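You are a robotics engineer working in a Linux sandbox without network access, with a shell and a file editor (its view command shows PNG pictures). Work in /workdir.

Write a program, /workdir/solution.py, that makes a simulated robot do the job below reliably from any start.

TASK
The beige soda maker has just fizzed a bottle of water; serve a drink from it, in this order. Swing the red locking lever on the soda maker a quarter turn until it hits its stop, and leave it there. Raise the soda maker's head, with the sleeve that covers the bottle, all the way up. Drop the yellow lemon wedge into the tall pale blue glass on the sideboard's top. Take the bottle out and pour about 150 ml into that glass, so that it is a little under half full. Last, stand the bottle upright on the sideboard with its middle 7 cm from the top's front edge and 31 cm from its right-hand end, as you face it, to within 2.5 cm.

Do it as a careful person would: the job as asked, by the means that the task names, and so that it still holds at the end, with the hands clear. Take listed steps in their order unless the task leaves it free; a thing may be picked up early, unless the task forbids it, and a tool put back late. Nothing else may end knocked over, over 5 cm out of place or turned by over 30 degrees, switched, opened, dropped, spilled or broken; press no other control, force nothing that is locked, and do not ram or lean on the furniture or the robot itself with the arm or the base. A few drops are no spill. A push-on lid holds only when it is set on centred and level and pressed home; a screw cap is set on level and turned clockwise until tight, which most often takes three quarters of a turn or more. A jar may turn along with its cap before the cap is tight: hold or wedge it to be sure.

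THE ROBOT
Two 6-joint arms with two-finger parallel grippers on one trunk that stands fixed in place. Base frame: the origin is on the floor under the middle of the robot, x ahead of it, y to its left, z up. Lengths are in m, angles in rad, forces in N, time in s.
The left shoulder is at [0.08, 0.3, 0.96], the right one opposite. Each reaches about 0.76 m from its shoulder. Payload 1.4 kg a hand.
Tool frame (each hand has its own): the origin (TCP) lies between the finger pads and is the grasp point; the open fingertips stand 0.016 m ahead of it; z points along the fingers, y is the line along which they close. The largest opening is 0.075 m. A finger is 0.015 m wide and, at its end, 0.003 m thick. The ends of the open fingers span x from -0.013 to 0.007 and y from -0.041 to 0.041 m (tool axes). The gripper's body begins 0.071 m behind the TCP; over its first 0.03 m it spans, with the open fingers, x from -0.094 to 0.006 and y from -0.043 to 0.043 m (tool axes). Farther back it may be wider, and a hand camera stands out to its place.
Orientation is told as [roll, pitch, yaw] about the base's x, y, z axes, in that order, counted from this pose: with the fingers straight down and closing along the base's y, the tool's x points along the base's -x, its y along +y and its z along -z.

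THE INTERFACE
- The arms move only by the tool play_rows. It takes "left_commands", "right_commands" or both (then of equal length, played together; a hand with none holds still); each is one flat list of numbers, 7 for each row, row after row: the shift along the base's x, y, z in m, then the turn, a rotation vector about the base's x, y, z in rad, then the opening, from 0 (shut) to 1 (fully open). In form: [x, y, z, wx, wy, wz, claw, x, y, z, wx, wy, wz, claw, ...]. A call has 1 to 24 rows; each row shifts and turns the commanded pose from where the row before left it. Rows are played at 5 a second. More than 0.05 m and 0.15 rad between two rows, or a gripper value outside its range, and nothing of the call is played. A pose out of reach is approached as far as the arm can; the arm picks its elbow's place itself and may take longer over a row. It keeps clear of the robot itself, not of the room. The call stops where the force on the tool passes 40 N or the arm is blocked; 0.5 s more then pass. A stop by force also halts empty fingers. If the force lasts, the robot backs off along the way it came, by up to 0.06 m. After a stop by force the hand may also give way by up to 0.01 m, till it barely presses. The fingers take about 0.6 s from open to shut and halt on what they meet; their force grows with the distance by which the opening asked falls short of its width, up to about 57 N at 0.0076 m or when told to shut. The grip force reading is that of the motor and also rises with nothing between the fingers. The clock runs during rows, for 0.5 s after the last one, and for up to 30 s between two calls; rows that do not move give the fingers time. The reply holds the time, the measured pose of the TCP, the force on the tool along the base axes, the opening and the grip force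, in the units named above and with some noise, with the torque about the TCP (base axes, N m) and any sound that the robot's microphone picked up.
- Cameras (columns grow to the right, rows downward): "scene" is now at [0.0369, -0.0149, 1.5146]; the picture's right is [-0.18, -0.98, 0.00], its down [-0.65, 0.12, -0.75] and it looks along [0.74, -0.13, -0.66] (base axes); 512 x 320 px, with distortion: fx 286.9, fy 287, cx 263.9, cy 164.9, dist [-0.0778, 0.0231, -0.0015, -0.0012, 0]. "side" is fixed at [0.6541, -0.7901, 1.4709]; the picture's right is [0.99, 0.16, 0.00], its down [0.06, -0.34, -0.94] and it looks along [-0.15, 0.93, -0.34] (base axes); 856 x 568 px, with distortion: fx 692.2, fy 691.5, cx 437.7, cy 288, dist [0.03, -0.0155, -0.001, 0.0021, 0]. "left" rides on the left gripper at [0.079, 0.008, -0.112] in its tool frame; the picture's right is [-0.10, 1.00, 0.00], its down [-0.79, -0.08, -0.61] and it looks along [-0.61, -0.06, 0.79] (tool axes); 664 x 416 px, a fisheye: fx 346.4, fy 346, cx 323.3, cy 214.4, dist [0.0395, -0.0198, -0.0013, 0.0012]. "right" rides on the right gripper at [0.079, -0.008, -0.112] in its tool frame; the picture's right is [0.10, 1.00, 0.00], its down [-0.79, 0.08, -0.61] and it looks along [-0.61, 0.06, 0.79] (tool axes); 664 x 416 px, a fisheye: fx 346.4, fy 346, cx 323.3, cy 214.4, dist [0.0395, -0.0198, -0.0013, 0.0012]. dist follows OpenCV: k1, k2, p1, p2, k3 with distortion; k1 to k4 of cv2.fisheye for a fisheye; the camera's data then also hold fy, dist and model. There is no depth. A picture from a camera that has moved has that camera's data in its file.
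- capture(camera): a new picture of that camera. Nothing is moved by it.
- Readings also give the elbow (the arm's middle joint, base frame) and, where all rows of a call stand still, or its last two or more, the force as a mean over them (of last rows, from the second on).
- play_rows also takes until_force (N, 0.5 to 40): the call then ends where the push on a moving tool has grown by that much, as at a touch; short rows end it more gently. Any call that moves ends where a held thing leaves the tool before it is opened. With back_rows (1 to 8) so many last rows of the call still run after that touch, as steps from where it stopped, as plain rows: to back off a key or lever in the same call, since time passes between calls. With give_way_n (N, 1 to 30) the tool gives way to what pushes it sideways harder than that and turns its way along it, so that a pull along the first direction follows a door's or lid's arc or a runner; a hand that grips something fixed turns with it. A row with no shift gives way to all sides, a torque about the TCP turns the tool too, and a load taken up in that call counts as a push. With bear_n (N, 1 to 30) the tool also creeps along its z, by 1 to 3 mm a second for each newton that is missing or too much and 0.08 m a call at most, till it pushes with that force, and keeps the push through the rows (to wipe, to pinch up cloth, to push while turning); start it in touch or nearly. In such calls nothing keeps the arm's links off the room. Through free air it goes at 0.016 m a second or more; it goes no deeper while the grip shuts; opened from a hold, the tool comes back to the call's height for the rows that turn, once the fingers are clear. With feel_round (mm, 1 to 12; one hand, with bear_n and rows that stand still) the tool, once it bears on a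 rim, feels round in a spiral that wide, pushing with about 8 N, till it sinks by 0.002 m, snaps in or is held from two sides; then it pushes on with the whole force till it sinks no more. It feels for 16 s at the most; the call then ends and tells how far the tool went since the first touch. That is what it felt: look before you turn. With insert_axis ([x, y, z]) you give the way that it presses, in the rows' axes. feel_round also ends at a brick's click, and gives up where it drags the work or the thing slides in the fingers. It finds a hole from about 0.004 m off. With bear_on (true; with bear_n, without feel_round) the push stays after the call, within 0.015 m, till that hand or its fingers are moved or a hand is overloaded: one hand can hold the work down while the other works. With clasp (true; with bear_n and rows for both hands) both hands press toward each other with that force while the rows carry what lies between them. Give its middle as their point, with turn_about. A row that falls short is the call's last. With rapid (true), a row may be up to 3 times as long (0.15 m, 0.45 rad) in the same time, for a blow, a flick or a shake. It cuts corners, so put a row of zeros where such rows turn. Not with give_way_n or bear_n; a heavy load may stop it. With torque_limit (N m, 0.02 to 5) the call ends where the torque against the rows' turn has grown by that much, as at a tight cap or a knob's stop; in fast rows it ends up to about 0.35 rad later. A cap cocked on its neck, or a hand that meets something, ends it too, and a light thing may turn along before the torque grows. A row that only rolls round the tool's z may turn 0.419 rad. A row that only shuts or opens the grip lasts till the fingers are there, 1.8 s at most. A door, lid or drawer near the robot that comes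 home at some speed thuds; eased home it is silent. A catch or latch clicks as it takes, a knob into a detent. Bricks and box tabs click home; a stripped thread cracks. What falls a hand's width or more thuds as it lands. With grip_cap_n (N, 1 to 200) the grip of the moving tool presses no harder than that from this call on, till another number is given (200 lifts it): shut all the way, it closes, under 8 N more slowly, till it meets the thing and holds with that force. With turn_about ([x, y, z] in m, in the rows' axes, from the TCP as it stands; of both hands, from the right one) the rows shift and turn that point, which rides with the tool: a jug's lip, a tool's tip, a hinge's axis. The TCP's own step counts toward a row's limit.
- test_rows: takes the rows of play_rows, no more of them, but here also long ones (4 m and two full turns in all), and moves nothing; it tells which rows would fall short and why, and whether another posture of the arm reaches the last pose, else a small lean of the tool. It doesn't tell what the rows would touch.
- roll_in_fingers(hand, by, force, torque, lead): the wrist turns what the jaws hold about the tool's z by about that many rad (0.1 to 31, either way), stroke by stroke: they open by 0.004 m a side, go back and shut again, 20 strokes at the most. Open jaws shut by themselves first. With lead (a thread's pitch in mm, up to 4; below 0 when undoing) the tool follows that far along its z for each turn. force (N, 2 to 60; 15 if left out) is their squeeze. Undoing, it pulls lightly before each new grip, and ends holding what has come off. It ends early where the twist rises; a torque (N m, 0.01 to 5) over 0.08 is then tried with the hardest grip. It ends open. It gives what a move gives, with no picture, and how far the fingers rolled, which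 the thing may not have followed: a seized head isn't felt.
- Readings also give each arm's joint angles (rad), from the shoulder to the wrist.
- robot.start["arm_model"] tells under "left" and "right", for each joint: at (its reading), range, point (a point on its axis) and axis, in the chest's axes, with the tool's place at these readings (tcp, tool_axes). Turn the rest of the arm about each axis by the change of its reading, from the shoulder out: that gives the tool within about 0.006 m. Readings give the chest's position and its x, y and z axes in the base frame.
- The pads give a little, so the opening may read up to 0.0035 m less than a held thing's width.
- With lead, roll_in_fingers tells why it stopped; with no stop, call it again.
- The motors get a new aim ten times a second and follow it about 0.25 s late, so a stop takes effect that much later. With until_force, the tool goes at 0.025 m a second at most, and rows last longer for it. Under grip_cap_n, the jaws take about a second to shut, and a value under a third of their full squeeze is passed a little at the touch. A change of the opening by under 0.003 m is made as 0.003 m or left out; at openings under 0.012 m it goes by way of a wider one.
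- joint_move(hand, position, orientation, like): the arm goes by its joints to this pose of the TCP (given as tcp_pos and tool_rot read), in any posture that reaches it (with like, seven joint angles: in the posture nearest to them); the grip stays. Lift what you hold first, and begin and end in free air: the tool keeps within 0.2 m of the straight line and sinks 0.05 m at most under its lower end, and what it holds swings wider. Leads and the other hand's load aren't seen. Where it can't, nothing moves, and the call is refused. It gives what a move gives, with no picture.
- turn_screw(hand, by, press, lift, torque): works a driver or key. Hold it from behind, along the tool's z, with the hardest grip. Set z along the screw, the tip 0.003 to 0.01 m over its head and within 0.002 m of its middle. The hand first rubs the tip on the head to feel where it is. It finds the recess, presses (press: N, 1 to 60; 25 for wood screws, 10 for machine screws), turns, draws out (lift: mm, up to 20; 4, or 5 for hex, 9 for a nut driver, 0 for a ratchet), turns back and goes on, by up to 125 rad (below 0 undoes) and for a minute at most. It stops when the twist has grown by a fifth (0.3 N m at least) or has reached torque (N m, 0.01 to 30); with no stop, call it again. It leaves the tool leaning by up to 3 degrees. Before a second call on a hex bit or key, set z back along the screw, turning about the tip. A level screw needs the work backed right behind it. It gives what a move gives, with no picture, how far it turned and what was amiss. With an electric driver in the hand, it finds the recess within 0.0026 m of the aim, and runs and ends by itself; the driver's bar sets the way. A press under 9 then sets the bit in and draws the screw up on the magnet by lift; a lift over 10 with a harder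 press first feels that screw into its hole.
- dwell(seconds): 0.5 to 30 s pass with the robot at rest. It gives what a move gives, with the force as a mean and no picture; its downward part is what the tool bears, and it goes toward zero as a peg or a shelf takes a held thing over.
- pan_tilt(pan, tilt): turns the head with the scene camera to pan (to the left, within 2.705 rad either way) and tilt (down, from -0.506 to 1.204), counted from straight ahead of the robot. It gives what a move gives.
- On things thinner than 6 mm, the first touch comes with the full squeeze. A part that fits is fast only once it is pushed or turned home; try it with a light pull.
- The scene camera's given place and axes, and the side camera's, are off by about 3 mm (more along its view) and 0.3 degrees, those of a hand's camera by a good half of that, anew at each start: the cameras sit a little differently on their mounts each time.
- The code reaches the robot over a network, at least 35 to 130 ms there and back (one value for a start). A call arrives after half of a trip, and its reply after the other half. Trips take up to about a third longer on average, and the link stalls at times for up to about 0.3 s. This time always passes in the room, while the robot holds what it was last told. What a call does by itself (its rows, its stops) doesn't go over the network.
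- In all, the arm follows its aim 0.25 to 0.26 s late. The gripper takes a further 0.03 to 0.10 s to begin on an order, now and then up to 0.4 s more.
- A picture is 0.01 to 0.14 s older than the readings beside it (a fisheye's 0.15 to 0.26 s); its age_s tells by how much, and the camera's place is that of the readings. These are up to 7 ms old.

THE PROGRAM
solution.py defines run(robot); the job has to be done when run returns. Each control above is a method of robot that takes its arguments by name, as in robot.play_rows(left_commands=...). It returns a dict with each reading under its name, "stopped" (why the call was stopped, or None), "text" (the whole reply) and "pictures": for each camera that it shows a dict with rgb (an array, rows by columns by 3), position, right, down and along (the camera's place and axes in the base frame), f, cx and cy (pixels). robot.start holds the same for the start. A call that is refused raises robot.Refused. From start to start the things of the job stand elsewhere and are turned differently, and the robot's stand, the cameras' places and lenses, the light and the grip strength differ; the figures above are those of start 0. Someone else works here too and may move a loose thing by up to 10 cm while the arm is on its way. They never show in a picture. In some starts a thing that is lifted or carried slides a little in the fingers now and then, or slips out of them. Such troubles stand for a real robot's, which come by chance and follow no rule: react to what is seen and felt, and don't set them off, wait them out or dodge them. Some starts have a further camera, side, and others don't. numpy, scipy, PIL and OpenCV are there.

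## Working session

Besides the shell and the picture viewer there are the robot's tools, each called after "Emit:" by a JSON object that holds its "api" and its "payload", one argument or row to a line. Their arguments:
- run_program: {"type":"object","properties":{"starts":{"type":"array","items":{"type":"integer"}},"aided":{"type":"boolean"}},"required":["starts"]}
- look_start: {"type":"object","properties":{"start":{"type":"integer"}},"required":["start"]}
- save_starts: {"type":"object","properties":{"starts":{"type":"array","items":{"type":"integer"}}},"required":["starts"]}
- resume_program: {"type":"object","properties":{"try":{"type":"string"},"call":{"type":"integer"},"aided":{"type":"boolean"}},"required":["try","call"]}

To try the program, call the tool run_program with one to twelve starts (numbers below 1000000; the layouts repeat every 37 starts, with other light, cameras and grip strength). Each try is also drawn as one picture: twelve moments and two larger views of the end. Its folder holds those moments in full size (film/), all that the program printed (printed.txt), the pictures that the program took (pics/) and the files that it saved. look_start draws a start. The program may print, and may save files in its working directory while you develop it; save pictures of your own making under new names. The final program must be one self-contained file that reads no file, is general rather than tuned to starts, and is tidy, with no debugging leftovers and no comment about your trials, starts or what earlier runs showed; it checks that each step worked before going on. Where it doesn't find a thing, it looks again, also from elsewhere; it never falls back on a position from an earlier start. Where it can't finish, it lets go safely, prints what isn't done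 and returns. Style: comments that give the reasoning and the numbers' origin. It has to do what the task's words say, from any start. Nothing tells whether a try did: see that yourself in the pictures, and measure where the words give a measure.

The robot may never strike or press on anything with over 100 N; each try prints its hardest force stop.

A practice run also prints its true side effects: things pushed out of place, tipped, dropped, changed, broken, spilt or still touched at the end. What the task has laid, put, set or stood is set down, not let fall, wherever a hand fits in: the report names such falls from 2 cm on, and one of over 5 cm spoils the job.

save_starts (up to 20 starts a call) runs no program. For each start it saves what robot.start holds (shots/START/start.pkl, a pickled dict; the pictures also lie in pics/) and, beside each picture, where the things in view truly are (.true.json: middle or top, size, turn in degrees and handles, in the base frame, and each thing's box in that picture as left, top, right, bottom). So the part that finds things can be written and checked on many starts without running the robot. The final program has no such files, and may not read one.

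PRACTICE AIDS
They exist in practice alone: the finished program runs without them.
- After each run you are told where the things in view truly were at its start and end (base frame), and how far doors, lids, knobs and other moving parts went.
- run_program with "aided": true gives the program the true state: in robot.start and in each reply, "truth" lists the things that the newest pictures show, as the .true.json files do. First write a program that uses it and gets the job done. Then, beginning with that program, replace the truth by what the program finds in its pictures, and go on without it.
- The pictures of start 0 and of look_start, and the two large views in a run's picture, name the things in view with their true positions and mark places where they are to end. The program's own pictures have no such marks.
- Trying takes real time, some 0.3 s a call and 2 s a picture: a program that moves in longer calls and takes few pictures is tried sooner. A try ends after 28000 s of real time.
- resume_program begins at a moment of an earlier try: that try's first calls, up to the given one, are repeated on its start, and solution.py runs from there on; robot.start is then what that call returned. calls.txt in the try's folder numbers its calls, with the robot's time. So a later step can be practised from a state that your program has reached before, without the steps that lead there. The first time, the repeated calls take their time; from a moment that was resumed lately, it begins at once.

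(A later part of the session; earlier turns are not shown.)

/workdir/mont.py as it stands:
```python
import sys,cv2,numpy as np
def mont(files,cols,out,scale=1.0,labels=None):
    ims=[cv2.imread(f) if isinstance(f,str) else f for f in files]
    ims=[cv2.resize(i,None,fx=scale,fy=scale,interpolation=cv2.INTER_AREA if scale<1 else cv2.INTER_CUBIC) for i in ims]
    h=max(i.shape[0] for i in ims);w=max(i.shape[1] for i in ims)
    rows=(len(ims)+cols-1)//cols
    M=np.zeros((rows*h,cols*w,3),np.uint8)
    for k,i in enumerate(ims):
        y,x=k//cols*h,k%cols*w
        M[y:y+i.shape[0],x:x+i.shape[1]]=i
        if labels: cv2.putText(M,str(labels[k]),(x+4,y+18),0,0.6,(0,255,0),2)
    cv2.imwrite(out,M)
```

View /workdir/v/sc0.png

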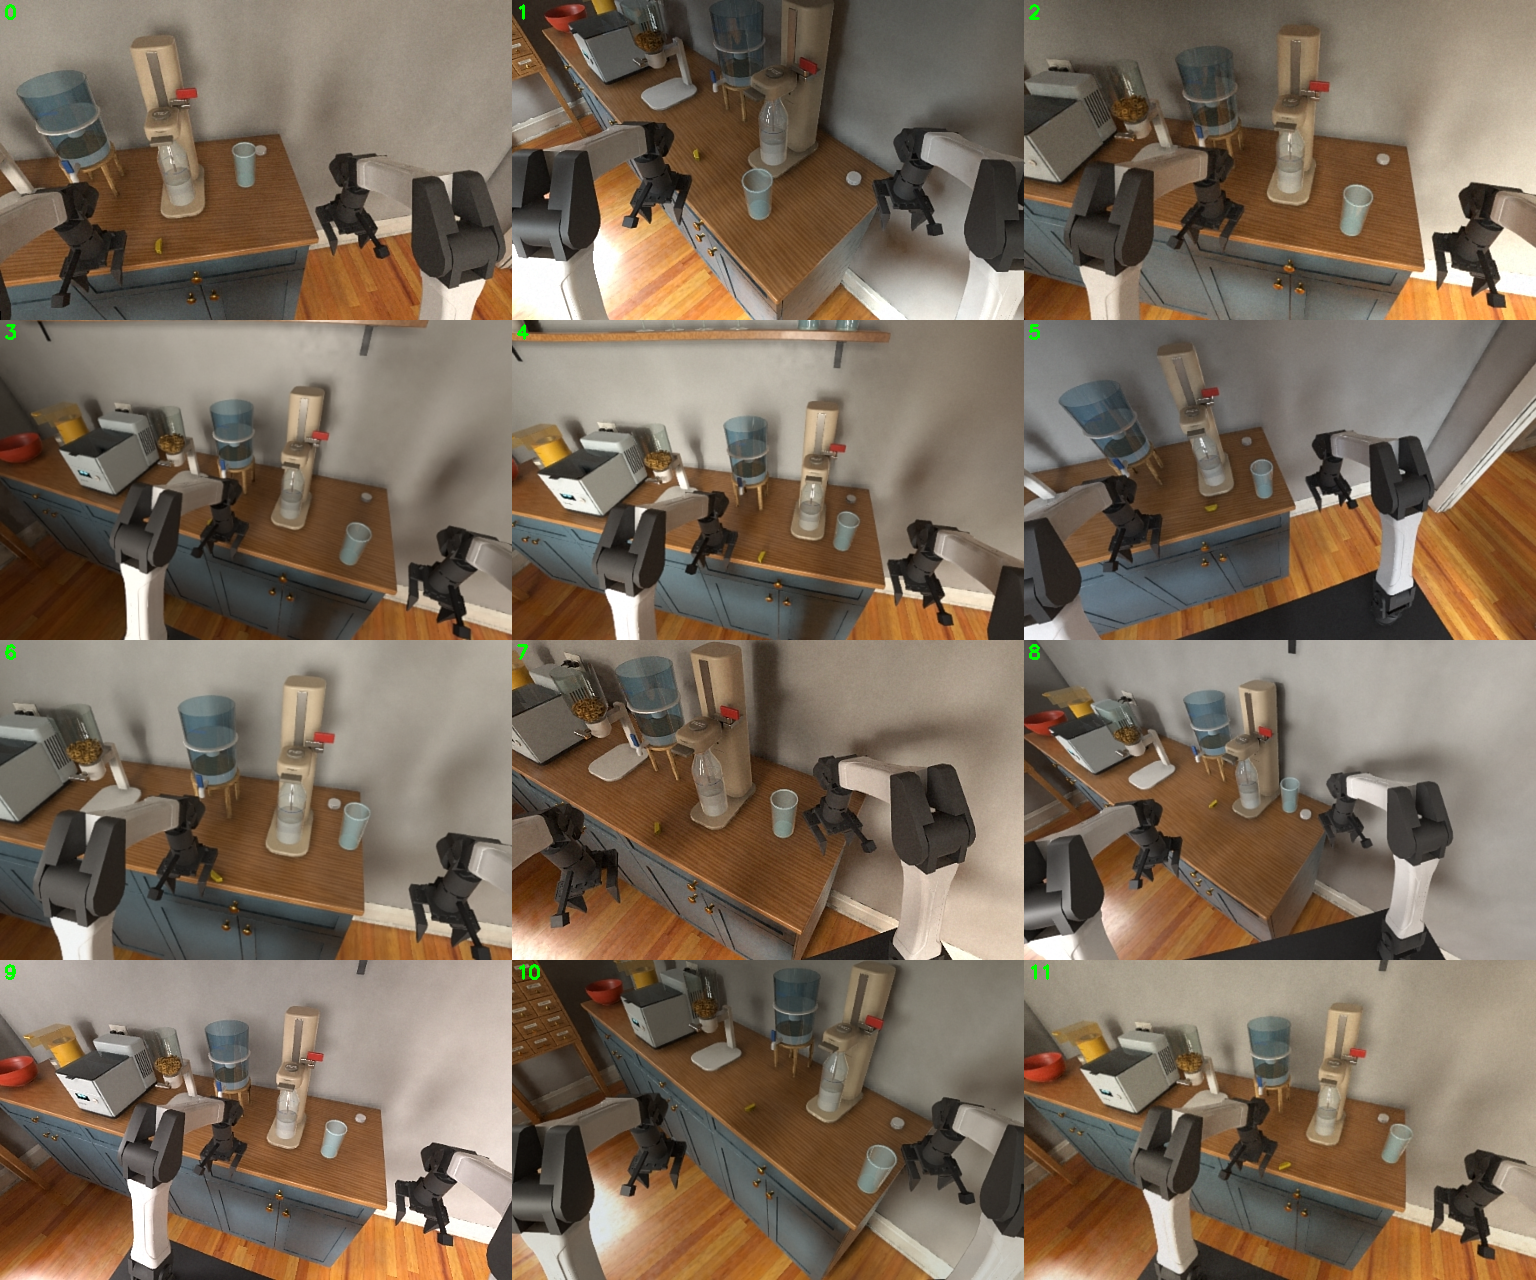

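View /workdir/v/sc12.png

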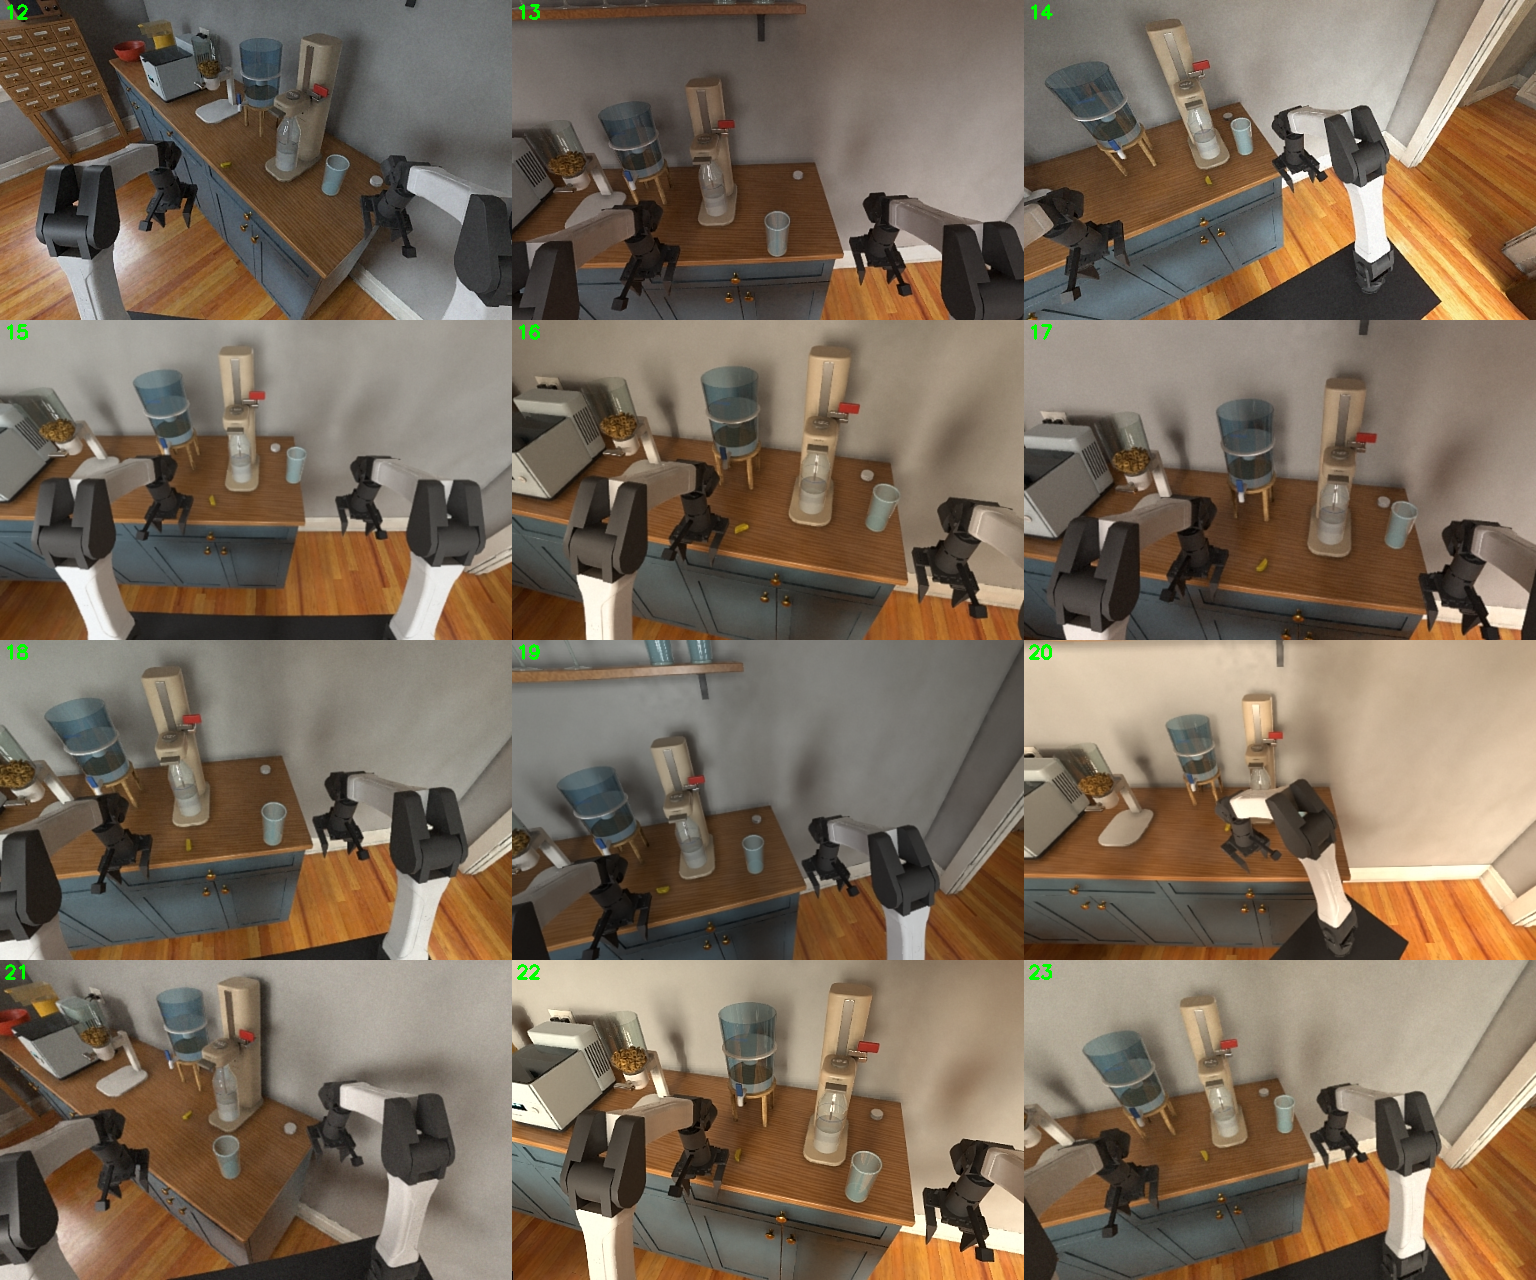

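View /workdir/v/sc24.png

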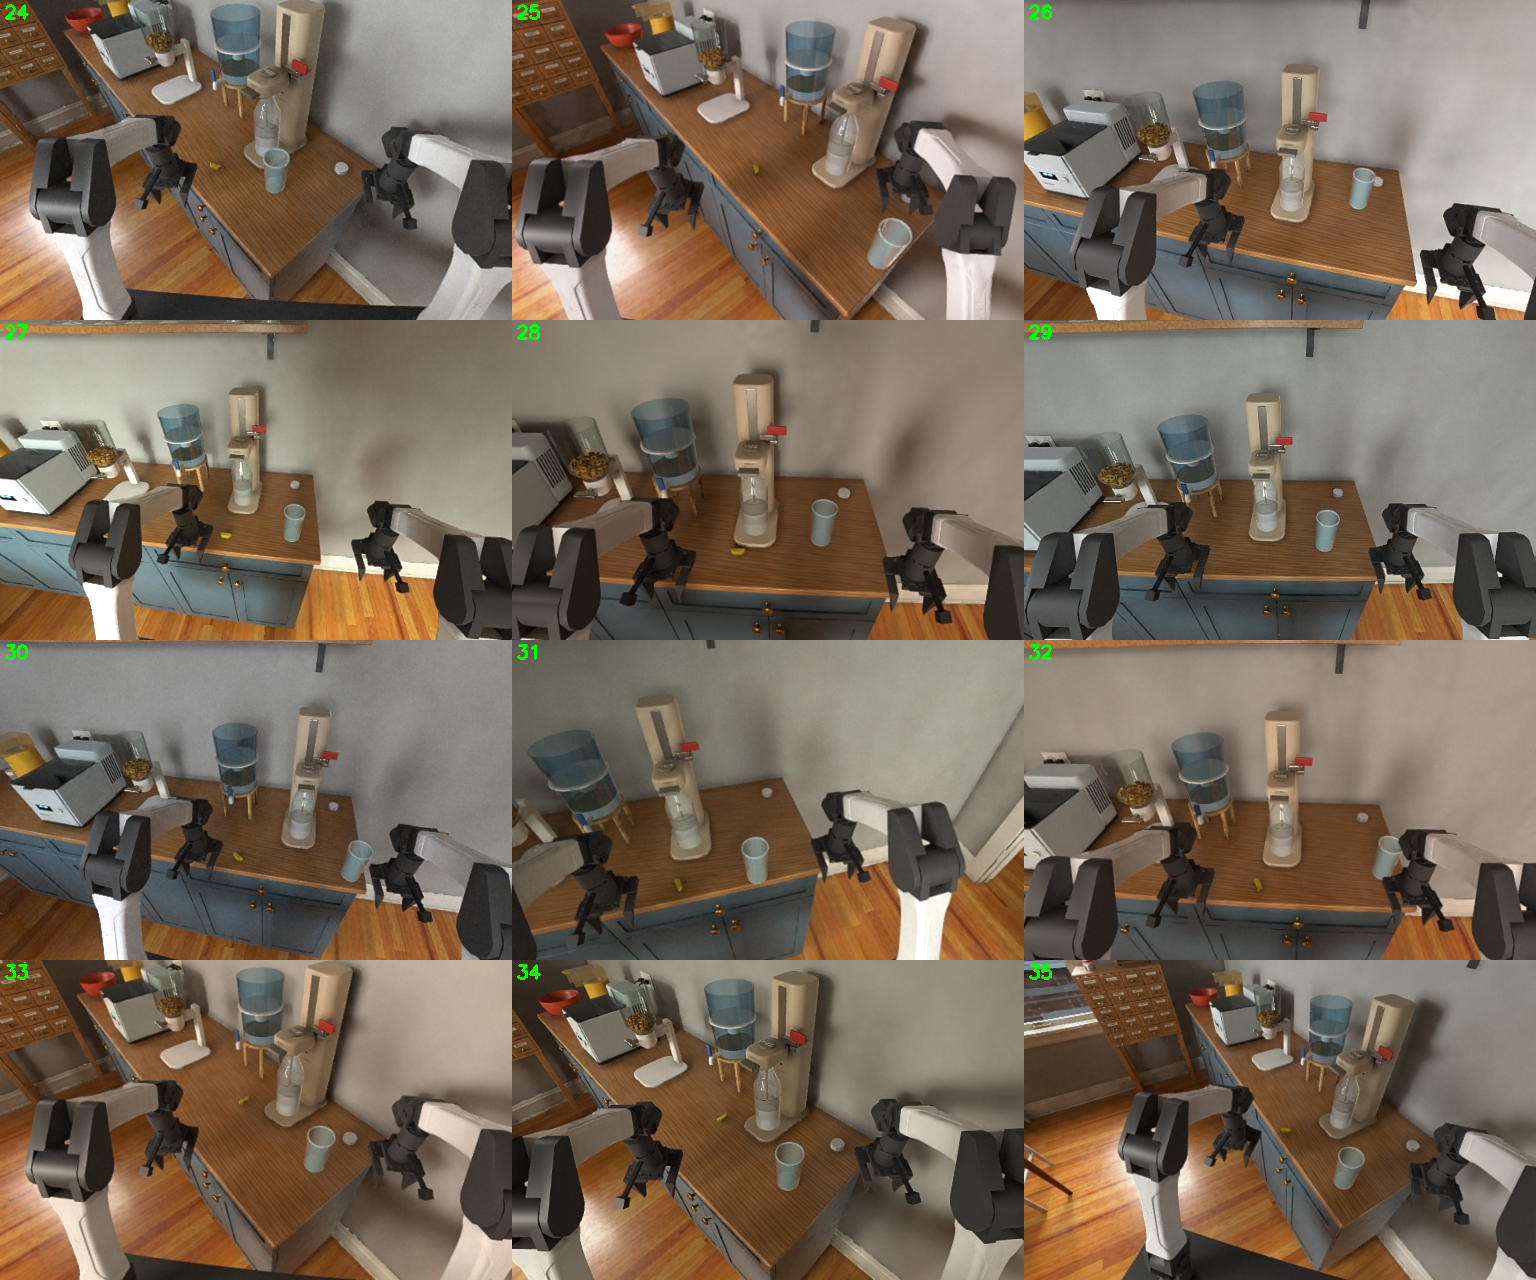

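```bash
cd /workdir; python3 -c "
from mont import *
import pickle,json
ims=[]
for i in range(0,18):
    s=pickle.load(open(f'shots/{i}/start.pkl','rb'))
    p=s['pictures']['side'];im=p['rgb'][:,:,::-1].copy()
    print(i,p['position'],p['f'],im.shape,s['pictures']['scene']['f'],s['pictures']['scene']['rgb'].shape,s['pictures']['scene']['position'],s['pictures']['left']['f'],s['pictures']['left']['rgb'].shape, s['left_tcp_pos'],s['right_tcp_pos'],s['chest position'])
    ims.append(im)
mont(ims[:12],3,'v/side.png',0.6,list(range(12)))
"
```

```text
0 [ 0.6541 -0.7901  1.4709] 692.2 (568, 856, 3) 286.9 (320, 512, 3) [ 0.0369 -0.0149  1.5146] 346.4 (416, 664, 3) [0.3964, 0.298, 0.8846] [0.396, -0.2996, 0.8842] [-0.0001, 0.0, 0.96]
1 [1.1731 0.9786 1.6295] 767.3 (568, 856, 3) 284.2 (320, 512, 3) [0.0329 0.0021 1.505 ] 346.4 (416, 664, 3) [0.3983, 0.2977, 0.8857] [0.3988, -0.2999, 0.8845] [0.0001, -0.0, 0.96]
2 [ 0.4725 -0.8037  1.4423] 767.3 (568, 856, 3) 291.5 (320, 512, 3) [0.0364 0.0168 1.5144] 346.4 (416, 664, 3) [0.3982, 0.2974, 0.8851] [0.3981, -0.299, 0.8841] [0.0001, 0.0001, 0.9599]
3 [0.5849 0.9285 1.392 ] 494.4 (568, 856, 3) 231.0 (320, 512, 3) [0.0351 0.0276 1.5179] 346.4 (416, 664, 3) [0.3965, 0.2974, 0.8846] [0.3973, -0.2993, 0.8842] [-0.0001, -0.0001, 0.9599]
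4 [ 0.5518 -0.7904  1.4722] 686.1 (568, 856, 3) 223.2 (320, 512, 3) [0.0388 0.0187 1.5206] 346.4 (416, 664, 3) [0.3966, 0.3, 0.8849] [0.3961, -0.2977, 0.8841] [0.0, 0.0, 0.9601]
5 [0.7448 0.8017 1.3314] 608.6 (568, 856, 3) 226.0 (320, 512, 3) [ 0.0287 -0.0244  1.5015] 346.4 (416, 664, 3) [0.3992, 0.2979, 0.8852] [0.3975, -0.2998, 0.884] [0.0, -0.0001, 0.96]
6 [ 0.5712 -0.8296  1.3456] 674.8 (568, 856, 3) 291.3 (320, 512, 3) [0.0366 0.0189 1.5157] 346.4 (416, 664, 3) [0.3963, 0.2997, 0.8853] [0.3984, -0.2985, 0.8845] [0.0001, 0.0, 0.9601]
7 [0.4817 0.8116 1.4902] 596.5 (568, 856, 3) 279.8 (320, 512, 3) [ 0.0305 -0.0226  1.5065] 346.4 (416, 664, 3) [0.3973, 0.3009, 0.8859] [0.3965, -0.2991, 0.8853] [-0.0, 0.0002, 0.96]
8 [0.339  0.8488 1.3543] 659.6 (568, 856, 3) 212.9 (320, 512, 3) [ 0.0322 -0.0177  1.5072] 346.4 (416, 664, 3) [0.3986, 0.2976, 0.8849] [0.3971, -0.298, 0.8842] [0.0002, 0.0002, 0.96]
9 [0.4699 0.9141 1.4057] 496.3 (568, 856, 3) 227.0 (320, 512, 3) [0.0323 0.0262 1.5113] 346.4 (416, 664, 3) [0.3977, 0.2978, 0.8853] [0.3977, -0.2982, 0.8844] [0.0001, 0.0001, 0.96]
10 [0.6428 0.7564 1.4771] 605.6 (568, 856, 3) 265.2 (320, 512, 3) [ 3.4000e-02 -1.0000e-03  1.5067e+00] 346.4 (416, 664, 3) [0.3976, 0.298, 0.8903] [0.3826, -0.4109, 0.8881] [-0.0001, -0.0001, 0.9601]
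11 [ 0.7356 -0.7721  1.444 ] 642.7 (568, 856, 3) 231.0 (320, 512, 3) [0.0318 0.0284 1.5119] 346.4 (416, 664, 3) [0.401, 0.2973, 0.8945] [0.3971, -0.3, 0.8842] [-0.0, -0.0, 0.9599]
12 [0.7678 0.8109 1.3597] 557.0 (568, 856, 3) 242.3 (320, 512, 3) [0.0355 0.0063 1.5099] 346.4 (416, 664, 3) [0.398, 0.3011, 0.8905] [0.398, -0.2983, 0.8878] [-0.0, -0.0001, 0.9598]
13 [ 0.5862 -0.8321  1.3707] 767.3 (568, 856, 3) 252.5 (320, 512, 3) [ 0.0418 -0.0048  1.5236] 346.4 (416, 664, 3) [0.3966, 0.2975, 0.8847] [0.3961, -0.2987, 0.8841] [0.0001, -0.0, 0.9602]
14 [-0.3788 -1.2489  1.6409] 767.3 (568, 856, 3) 228.0 (320, 512, 3) [ 0.0227 -0.0376  1.504 ] 346.4 (416, 664, 3) [0.3964, 0.2971, 0.8854] [0.3989, -0.2984, 0.8844] [0.0002, 0.0001, 0.96]
15 [0.6386 0.7749 1.4947] 571.9 (568, 856, 3) 222.9 (320, 512, 3) [3.3000e-02 1.0000e-03 1.5053e+00] 346.4 (416, 664, 3) [0.3974, 0.2975, 0.8852] [0.3984, -0.2975, 0.8844] [0.0002, -0.0, 0.9598]
16 [ 0.5104 -0.8074  1.4472] 638.1 (568, 856, 3) 285.1 (320, 512, 3) [0.0357 0.0165 1.5129] 346.4 (416, 664, 3) [0.3974, 0.2979, 0.8842] [0.3986, -0.2977, 0.8843] [-0.0001, -0.0001, 0.96]
17 [ 0.8348 -0.7819  1.2788] 568.0 (568, 856, 3) 291.3 (320, 512, 3) [0.04   0.013  1.5205] 346.4 (416, 664, 3) [0.3982, 0.2984, 0.8848] [0.3979, -0.2984, 0.8833] [-0.0001, 0.0001, 0.9601]
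```

View /workdir/v/side.png

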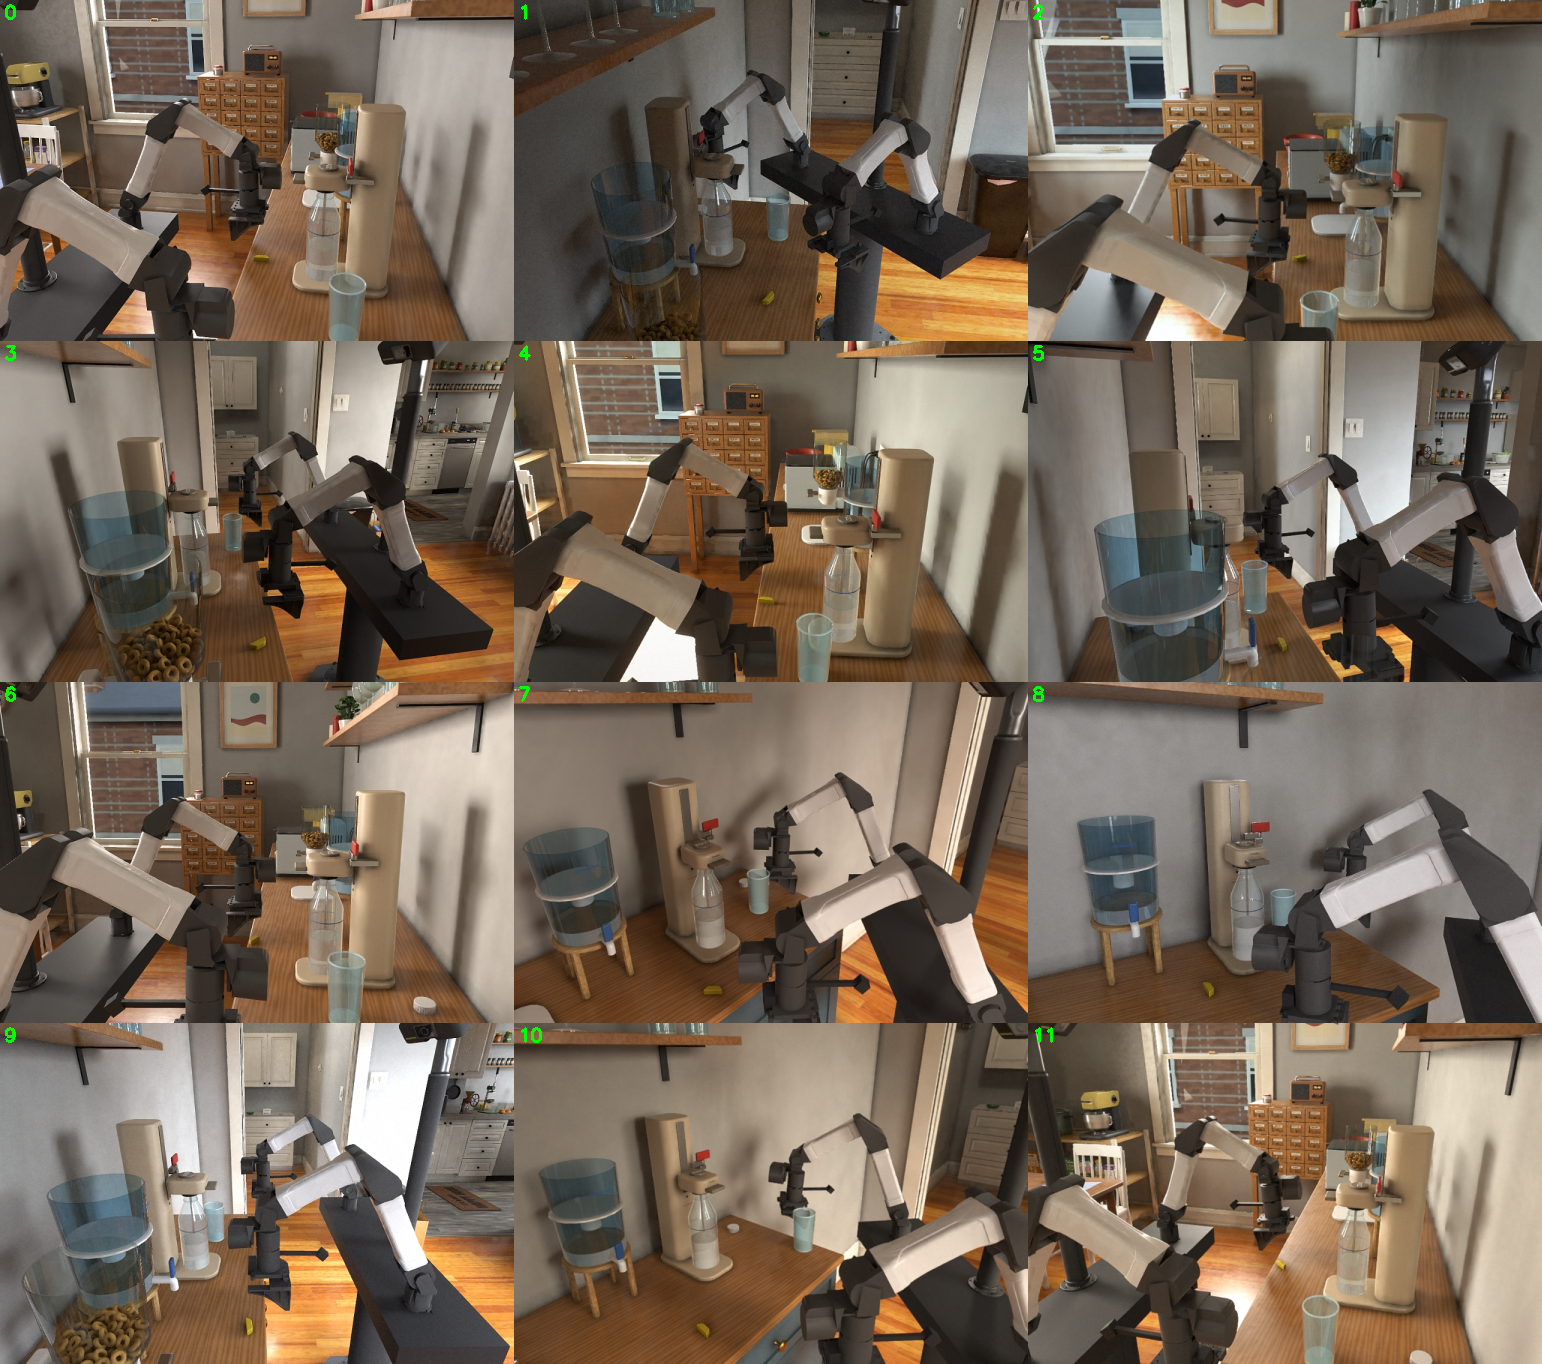

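```bash
cd /workdir; cat > geo.py <<'E'
import numpy as np,cv2,pickle,json,glob
def proj(cam,P):
    P=np.atleast_2d(np.asarray(P,float))
    d=P-np.asarray(cam['position'])
    x=d@np.asarray(cam['right']);y=d@np.asarray(cam['down']);z=d@np.asarray(cam['along'])
    k=cam['dist']
    if cam['model']=='fisheye':
        r=np.hypot(x,y)+1e-12;th=np.arctan2(r,z);t2=th*th
        td=th*(1+t2*(k[0]+t2*(k[1]+t2*(k[2]+t2*k[3]))))
        u,v=x/r*td,y/r*td
    else:
        a,b=x/z,y/z;r2=a*a+b*b
        s=1+r2*(k[0]+r2*(k[1]+r2*k[4]))
        u=a*s+2*k[2]*a*b+k[3]*(r2+2*a*a);v=b*s+k[2]*(r2+2*b*b)+2*k[3]*a*b
    return np.stack([cam['f']*u+cam['cx'],cam['fy']*v+cam['cy']],-1)
def ray(cam,uv):
    uv=np.atleast_2d(np.asarray(uv,float))
    u=(uv[:,0]-cam['cx'])/cam['f'];v=(uv[:,1]-cam['cy'])/cam['fy'];k=cam['dist']
    if cam['model']=='fisheye':
        td=np.hypot(u,v)+1e-12;th=td.copy()
        for _ in range(12):
            t2=th*th;th=td/(1+t2*(k[0]+t2*(k[1]+t2*(k[2]+t2*k[3]))))
        d=np.stack([u/td*np.sin(th),v/td*np.sin(th),np.cos(th)],-1)
    else:
        a,b=u.copy(),v.copy()
        for _ in range(20):
            r2=a*a+b*b;s=1+r2*(k[0]+r2*(k[1]+r2*k[4]))
            a,b=(u-2*k[2]*a*b-k[3]*(r2+2*a*a))/s,(v-k[2]*(r2+2*b*b)-2*k[3]*a*b)/s
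        d=np.stack([a,b,np.ones_like(a)],-1)
    D=d@np.array([cam['right'],cam['down'],cam['along']])
    return D/np.linalg.norm(D,axis=1,keepdims=True)
def load(i):
    s=pickle.load(open(f'/workdir/shots/{i}/start.pkl','rb'));T={}
    for f in glob.glob(f'/workdir/shots/{i}/pics/*.true.json'):
        for t in json.load(open(f))['things']: T[t['name']]=t
    return s,T
def frame(T):
    # maker frame: origin under the bottle on the floor, a = toward the back, b = to the left
    B=np.array(T['soda bottle']['centre']);C=np.array(T['soda maker catch']['pivot'])
    d=C[:2]-B[:2];ang=np.arctan2(d[1],d[0])-np.arctan2(-0.058,0.05)
    ang=np.radians(45*round(np.degrees(ang)/45))
    R=np.array([[np.cos(ang),-np.sin(ang),0],[np.sin(ang),np.cos(ang),0],[0,0,1]])
    return np.array([B[0],B[1],0]),R,ang
E
python3 -c "
from mont import *
from geo import *
ims=[];L=[]
for i in [0,2,4,6,13,7,8,10]:
    s,T=load(i)
    p=s['pictures']['side'];im=p['rgb'][:,:,::-1].copy()
    O,R,a=frame(T)
    c=proj(p,O+[0,0,1.07]+R@[0.03,0,0])[0]
    k=p['f']/np.linalg.norm(O+[0,0,1.07]-p['position'])
    w,h=0.16*k,0.27*k
    M=np.array([[400/(2*w),0,-(c[0]-w)*400/(2*w)],[0,400/(2*w),-(c[1]-h)*400/(2*w)]])
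    ims.append(cv2.warpAffine(im,M,(400,675),flags=cv2.INTER_CUBIC));L.append(i)
mont(ims,4,'v/a.png',1,L)
"
```

```text
(no output)
```

View /workdir/v/a.png

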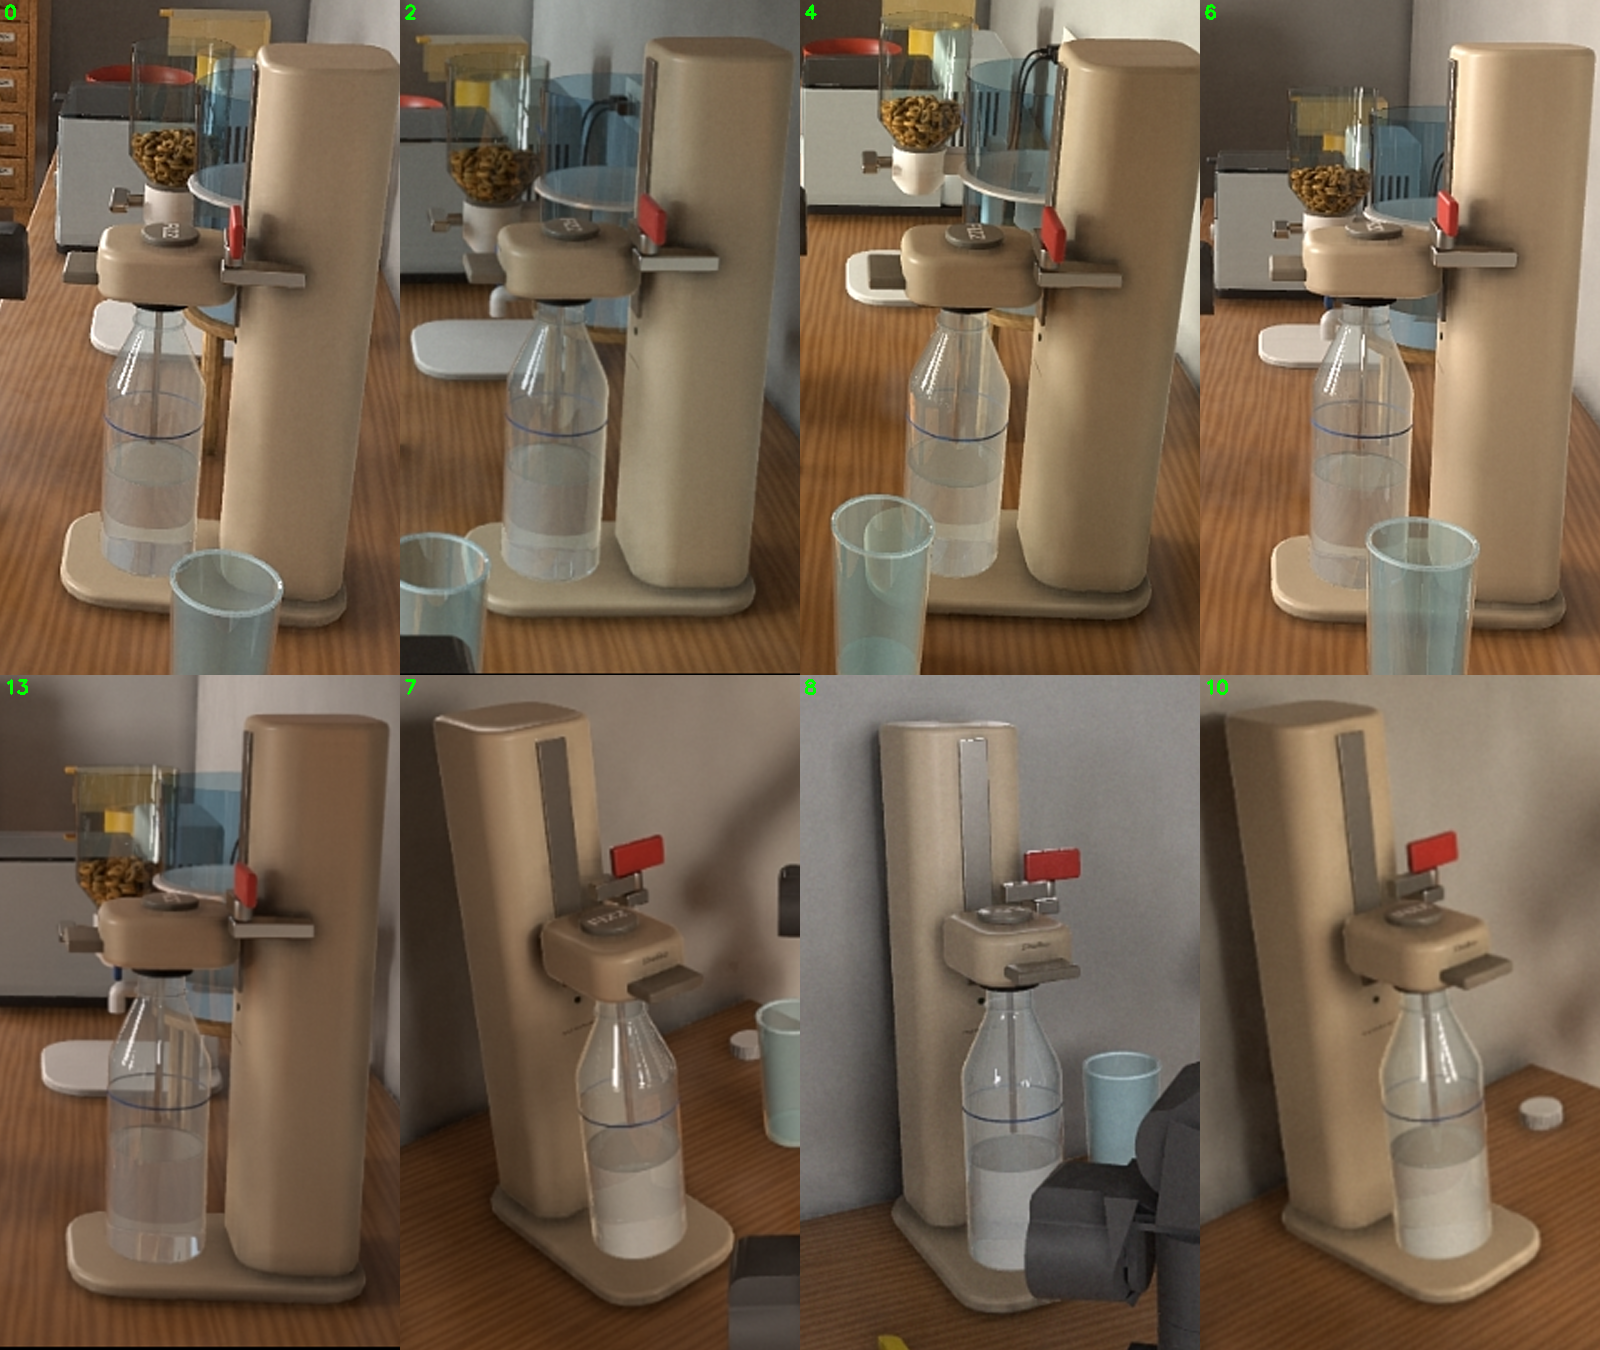

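```bash
cd /workdir; cat >> geo.py <<'E'
def rect(cam,O,U,V,ur,vr,res):
    us=np.arange(ur[0],ur[1],res);vs=np.arange(vr[1],vr[0],-res)
    uu,vv=np.meshgrid(us,vs)
    P=np.asarray(O)+uu[...,None]*np.asarray(U)+vv[...,None]*np.asarray(V)
    p=proj(cam,P.reshape(-1,3)).reshape(*uu.shape,2).astype(np.float32)
    return cv2.remap(cam['rgb'][:,:,::-1].copy(),p[...,0],p[...,1],cv2.INTER_CUBIC)
def grid(im,ur,vr,res,step=0.01,lab=2):
    im=im.copy();ov=im.copy()
    for k in range(int(np.ceil(ur[0]/step)),int(ur[1]/step)+1):
        x=int(round((k*step-ur[0])/res));cv2.line(ov,(x,0),(x,im.shape[0]),(0,255,0) if k%lab==0 else (0,160,160),1)
        if k%lab==0: cv2.putText(im,f'{k*step*1000:.0f}',(x+1,10),0,0.35,(0,255,255),1);cv2.putText(ov,f'{k*step*1000:.0f}',(x+1,10),0,0.35,(0,255,255),1)
    for k in range(int(np.ceil(vr[0]/step)),int(vr[1]/step)+1):
        y=int(round((vr[1]-k*step)/res));cv2.line(ov,(0,y),(im.shape[1],y),(0,255,0) if k%lab==0 else (0,160,160),1)
        if k%lab==0: cv2.putText(im,f'{k*step*1000:.0f}',(1,y-1),0,0.35,(0,255,255),1);cv2.putText(ov,f'{k*step*1000:.0f}',(1,y-1),0,0.35,(0,255,255),1)
    return cv2.addWeighted(im,0.75,ov,0.25,0)
E
python3 -c "
from mont import *
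from geo import *
for i in range(40):
    s,T=load(i);O,R,a=frame(T);p=s['pictures']['side']
    SB=T.get('sideboard')
    print(i,round(np.degrees(a)),'cam',(R.T@(p['position']-O)).round(2),p['f'],'G',(R.T@(T['tall glass']['centre']-O)).round(3)[:2],'L',(R.T@(T['lemon wedge']['centre']-O)).round(3)[:2],'SB',SB and (R.T@(SB['top']-O)).round(3)[:2],'WF',(R.T@(T['water filter']['centre']-O)).round(3)[:2] if 'water filter' in T else None,'rob',(R.T@(-O)).round(2)[:2])
s,T=load(0);print(T.keys())
"
```

```text
0 0 cam [-0.   -0.91  1.47] 692.2 G [ 0.052 -0.199] L [-0.161  0.059] SB [-0.145  0.638] WF [0.078 0.26 ] rob [-0.66 -0.12]
1 -45 cam [-0.3   1.05  1.63] 767.3 G [-0.153 -0.11 ] L [-0.168  0.177] SB [-0.222  0.69 ] WF None rob [-0.43 -0.47]
2 0 cam [-0.18 -0.94  1.44] 767.3 G [-0.113 -0.193] L [-0.128  0.233] SB None WF [0.078 0.26 ] rob [-0.66 -0.14]
3 0 cam [-0.07  0.79  1.39] 494.4 G [-0.125 -0.231] L [-0.149  0.267] SB None WF [0.078 0.26 ] rob [-0.66 -0.14]
4 0 cam [-0.1  -0.81  1.47] 686.1 G [-0.064 -0.129] L [-0.179  0.142] SB [-0.145  0.737] WF [0.078 0.26 ] rob [-0.66 -0.02]
5 0 cam [0.09 0.74 1.33] 608.6 G [-0.11  -0.164] L [-0.127  0.032] SB None WF [0.078 0.26 ] rob [-0.66 -0.06]
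6 0 cam [-0.08 -0.91  1.35] 674.8 G [ 0.024 -0.182] L [-0.188  0.17 ] SB [-0.145  0.779] WF [0.078 0.26 ] rob [-0.66 -0.08]
7 -45 cam [-0.69  0.47  1.49] 596.5 G [ 0.035 -0.218] L [-0.145  0.105] SB [-0.146  0.612] WF None rob [-0.46 -0.45]
8 -45 cam [-0.84  0.37  1.35] 659.6 G [ 0.074 -0.142] L [-0.086  0.132] SB [-0.268  0.689] WF None rob [-0.48 -0.47]
9 0 cam [-0.19  0.78  1.41] 496.3 G [-0.035 -0.178] L [-0.166  0.241] SB [-0.145  0.621] WF [0.078 0.26 ] rob [-0.66 -0.14]
10 -45 cam [-0.73  0.62  1.48] 605.6 G [-0.172 -0.269] L [-0.197  0.19 ] SB [-0.241  0.689] WF None rob [-0.65 -0.37]
11 0 cam [ 0.04 -0.89  1.44] 642.7 G [-0.044 -0.256] L [-0.211  0.09 ] SB [-0.181  0.69 ] WF [0.078 0.26 ] rob [-0.69 -0.12]
12 -45 cam [-0.54  0.65  1.36] 557.0 G [ 0.043 -0.179] L [-0.169  0.151] SB [-0.146  0.639] WF None rob [-0.51 -0.47]
13 0 cam [-0.12 -1.    1.37] 767.3 G [-0.17  -0.207] L [-0.174  0.175] SB [-0.145  0.591] WF [0.078 0.26 ] rob [-0.71 -0.17]
14 0 cam [-1.08 -1.18  1.64] 767.3 G [-0.037 -0.13 ] L [-0.129  0.045] SB [-0.145  0.775] WF [0.078 0.26 ] rob [-0.71  0.06]
15 0 cam [-0.02  0.69  1.49] 571.9 G [ 0.007 -0.205] L [-0.12   0.101] SB None WF [0.078 0.26 ] rob [-0.66 -0.09]
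16 0 cam [-0.15 -0.84  1.45] 638.1 G [-0.024 -0.198] L [-0.123  0.191] SB None WF [0.078 0.26 ] rob [-0.66 -0.03]
17 0 cam [ 0.18 -0.76  1.28] 568.0 G [ 0.018 -0.198] L [-0.132  0.179] SB [-0.145  0.728] WF [0.078 0.26 ] rob [-0.66  0.02]
18 0 cam [-0.23 -0.94  1.49] 767.3 G [-0.157 -0.268] L [-0.15   0.001] SB None WF [0.078 0.26 ] rob [-0.66 -0.15]
19 0 cam [-0.09  0.7   1.4 ] 525.0 G [-0.076 -0.209] L [-0.095  0.116] SB None WF [0.078 0.26 ] rob [-0.66 -0.12]
20 -45 cam [-0.21 -0.86  1.35] 674.0 G [-0.028 -0.151] L [-0.085  0.133] SB [-0.253  0.69 ] WF None rob [-0.76 -0.07]
21 -45 cam [-0.22  0.72  1.39] 541.5 G [-0.177 -0.152] L [-0.086  0.133] SB [-0.265  0.689] WF None rob [-0.48 -0.47]
22 0 cam [-0.19 -0.83  1.41] 767.3 G [-0.146 -0.101] L [-0.096  0.252] SB [-0.145  0.751] WF [0.078 0.26 ] rob [-0.66 -0.01]
23 0 cam [-0.08 -0.87  1.3 ] 624.6 G [-0.034 -0.21 ] L [-0.088  0.094] SB [-0.145  0.733] WF [0.078 0.26 ] rob [-0.66 -0.03]
24 -45 cam [-0.14  0.65  1.46] 553.4 G [-0.075 -0.12 ] L [-0.173  0.06 ] SB [-0.209  0.69 ] WF None rob [-0.42 -0.47]
25 -45 cam [-0.57  0.68  1.46] 572.0 G [-0.146 -0.279] L [-0.202  0.167] SB [-0.253  0.69 ] WF None rob [-0.56 -0.37]
26 0 cam [-0.39 -1.23  1.63] 725.3 G [ 0.067 -0.226] L [-0.117  0.196] SB None WF [0.078 0.26 ] rob [-0.66 -0.15]
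27 0 cam [0.11 0.62 1.34] 538.8 G [-0.155 -0.21 ] L [-0.19   0.035] SB [-0.196  0.69 ] WF [0.078 0.26 ] rob [-0.71 -0.17]
28 0 cam [-0.77 -1.54  1.53] 767.3 G [-0.025 -0.201] L [-0.093  0.043] SB None WF [0.078 0.26 ] rob [-0.66 -0.1 ]
29 0 cam [ 0.18 -0.79  1.49] 680.0 G [-0.08 -0.2 ] L [-0.144  0.238] SB None WF [0.078 0.26 ] rob [-0.66 -0.08]
30 0 cam [ 0.01 -1.15  1.42] 767.3 G [-0.148 -0.185] L [-0.153  0.205] SB [-0.145  0.769] WF [0.078 0.26 ] rob [-0.66  0.01]
31 0 cam [-0.06 -0.94  1.35] 767.3 G [-0.178 -0.189] L [-0.156  0.038] SB [-0.145  0.602] WF [0.078 0.26 ] rob [-0.66 -0.11]
32 0 cam [-0.07  1.49  1.55] 767.3 G [-0.078 -0.327] L [-0.144  0.065] SB [-0.145  0.599] WF [0.078 0.26 ] rob [-0.66 -0.06]
33 -45 cam [-0.26  0.7   1.45] 550.4 G [-0.086 -0.211] L [-0.086  0.132] SB [-0.271  0.689] WF None rob [-0.48 -0.47]
34 -45 cam [-0.47  0.69  1.33] 590.1 G [-0.117 -0.192] L [-0.086  0.134] SB [-0.253  0.69 ] WF None rob [-0.46 -0.47]
35 -45 cam [-0.18  0.68  1.33] 530.6 G [-0.143 -0.202] L [-0.2   0.07] SB [-0.176  0.689] WF None rob [-0.49 -0.47]
36 0 cam [-0.09 -1.    1.34] 767.3 G [-0.164 -0.217] L [-0.115  0.2  ] SB [-0.145  0.639] WF [0.078 0.26 ] rob [-0.66 -0.17]
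37 0 cam [-0.02 -0.95  1.38] 694.7 G [ 0.052 -0.199] L [-0.161  0.059] SB [-0.145  0.638] WF [0.078 0.26 ] rob [-0.66 -0.12]
38 -45 cam [-0.41  1.09  1.46] 767.3 G [-0.153 -0.11 ] L [-0.168  0.177] SB [-0.222  0.69 ] WF None rob [-0.43 -0.47]
39 0 cam [-0.05  0.72  1.5 ] 501.2 G [-0.113 -0.193] L [-0.128  0.233] SB None WF [0.078 0.26 ] rob [-0.66 -0.14]
dict_keys(['soda maker catch', 'soda maker head', 'lemon wedge', 'tall glass', 'soda bottle', 'sideboard', 'filter spigot', 'linen cupboard drawer', 'water filter', 'dispenser knob', 'fizz button', 'soda maker', 'cereal dispenser', 'filter reservoir'])
```

```bash
cd /workdir; python3 -c "
from mont import *
from geo import *
for i in range(37):
    s,T=load(i);O,R,a=frame(T)
    d=T.get('linen cupboard drawer')
    if d: print(i,(R.T@(d['handles'][0]-O)).round(3),end='; ')
ims=[]
for i in [6,31,13]:
    s,T=load(i);O,R,a=frame(T);p=s['pictures']['side']
    ur,vr=(-0.1,0.17),(0.85,1.32)
    ims.append(grid(rect(p,O,R[:,0],[0,0,1],ur,vr,0.0005),ur,vr,0.0005))
mont(ims,3,'v/a.png')
"
```

```text
0 [-0.212 -0.022  0.756]; 1 [-0.289  0.03   0.756]; 2 [-0.212 -0.04   0.756]; 3 [-0.212 -0.036  0.756]; 4 [-0.212  0.077  0.756]; 5 [-0.212  0.091  0.756]; 6 [-0.212  0.119  0.756]; 7 [-0.212 -0.048  0.756]; 8 [-0.335  0.03   0.756]; 9 [-0.212 -0.039  0.756]; 11 [-0.248  0.03   0.756]; 12 [-0.212 -0.021  0.756]; 13 [-0.212 -0.069  0.756]; 14 [-0.212  0.115  0.756]; 15 [-0.212  0.112  0.756]; 16 [-0.212  0.07   0.756]; 17 [-0.212  0.068  0.756]; 18 [-0.212 -0.05   0.756]; 19 [-0.212 -0.019  0.756]; 20 [-0.32   0.03   0.756]; 21 [-0.332  0.03   0.756]; 22 [-0.212  0.091  0.756]; 23 [-0.212  0.073  0.756]; 24 [-0.276  0.03   0.756]; 25 [-0.32   0.03   0.756]; 26 [-0.212 -0.047  0.756]; 27 [-0.263  0.03   0.756]; 28 [-0.212 -0.05   0.756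]; 29 [-0.212 -0.035  0.756]; 30 [-0.212  0.109  0.756]; 31 [-0.212 -0.058  0.756]; 32 [-0.212 -0.061  0.756]; 33 [-0.338  0.03   0.756]; 34 [-0.32   0.03   0.756]; 35 [-0.243  0.03   0.756]; 36 [-0.212 -0.021  0.756]; 
```

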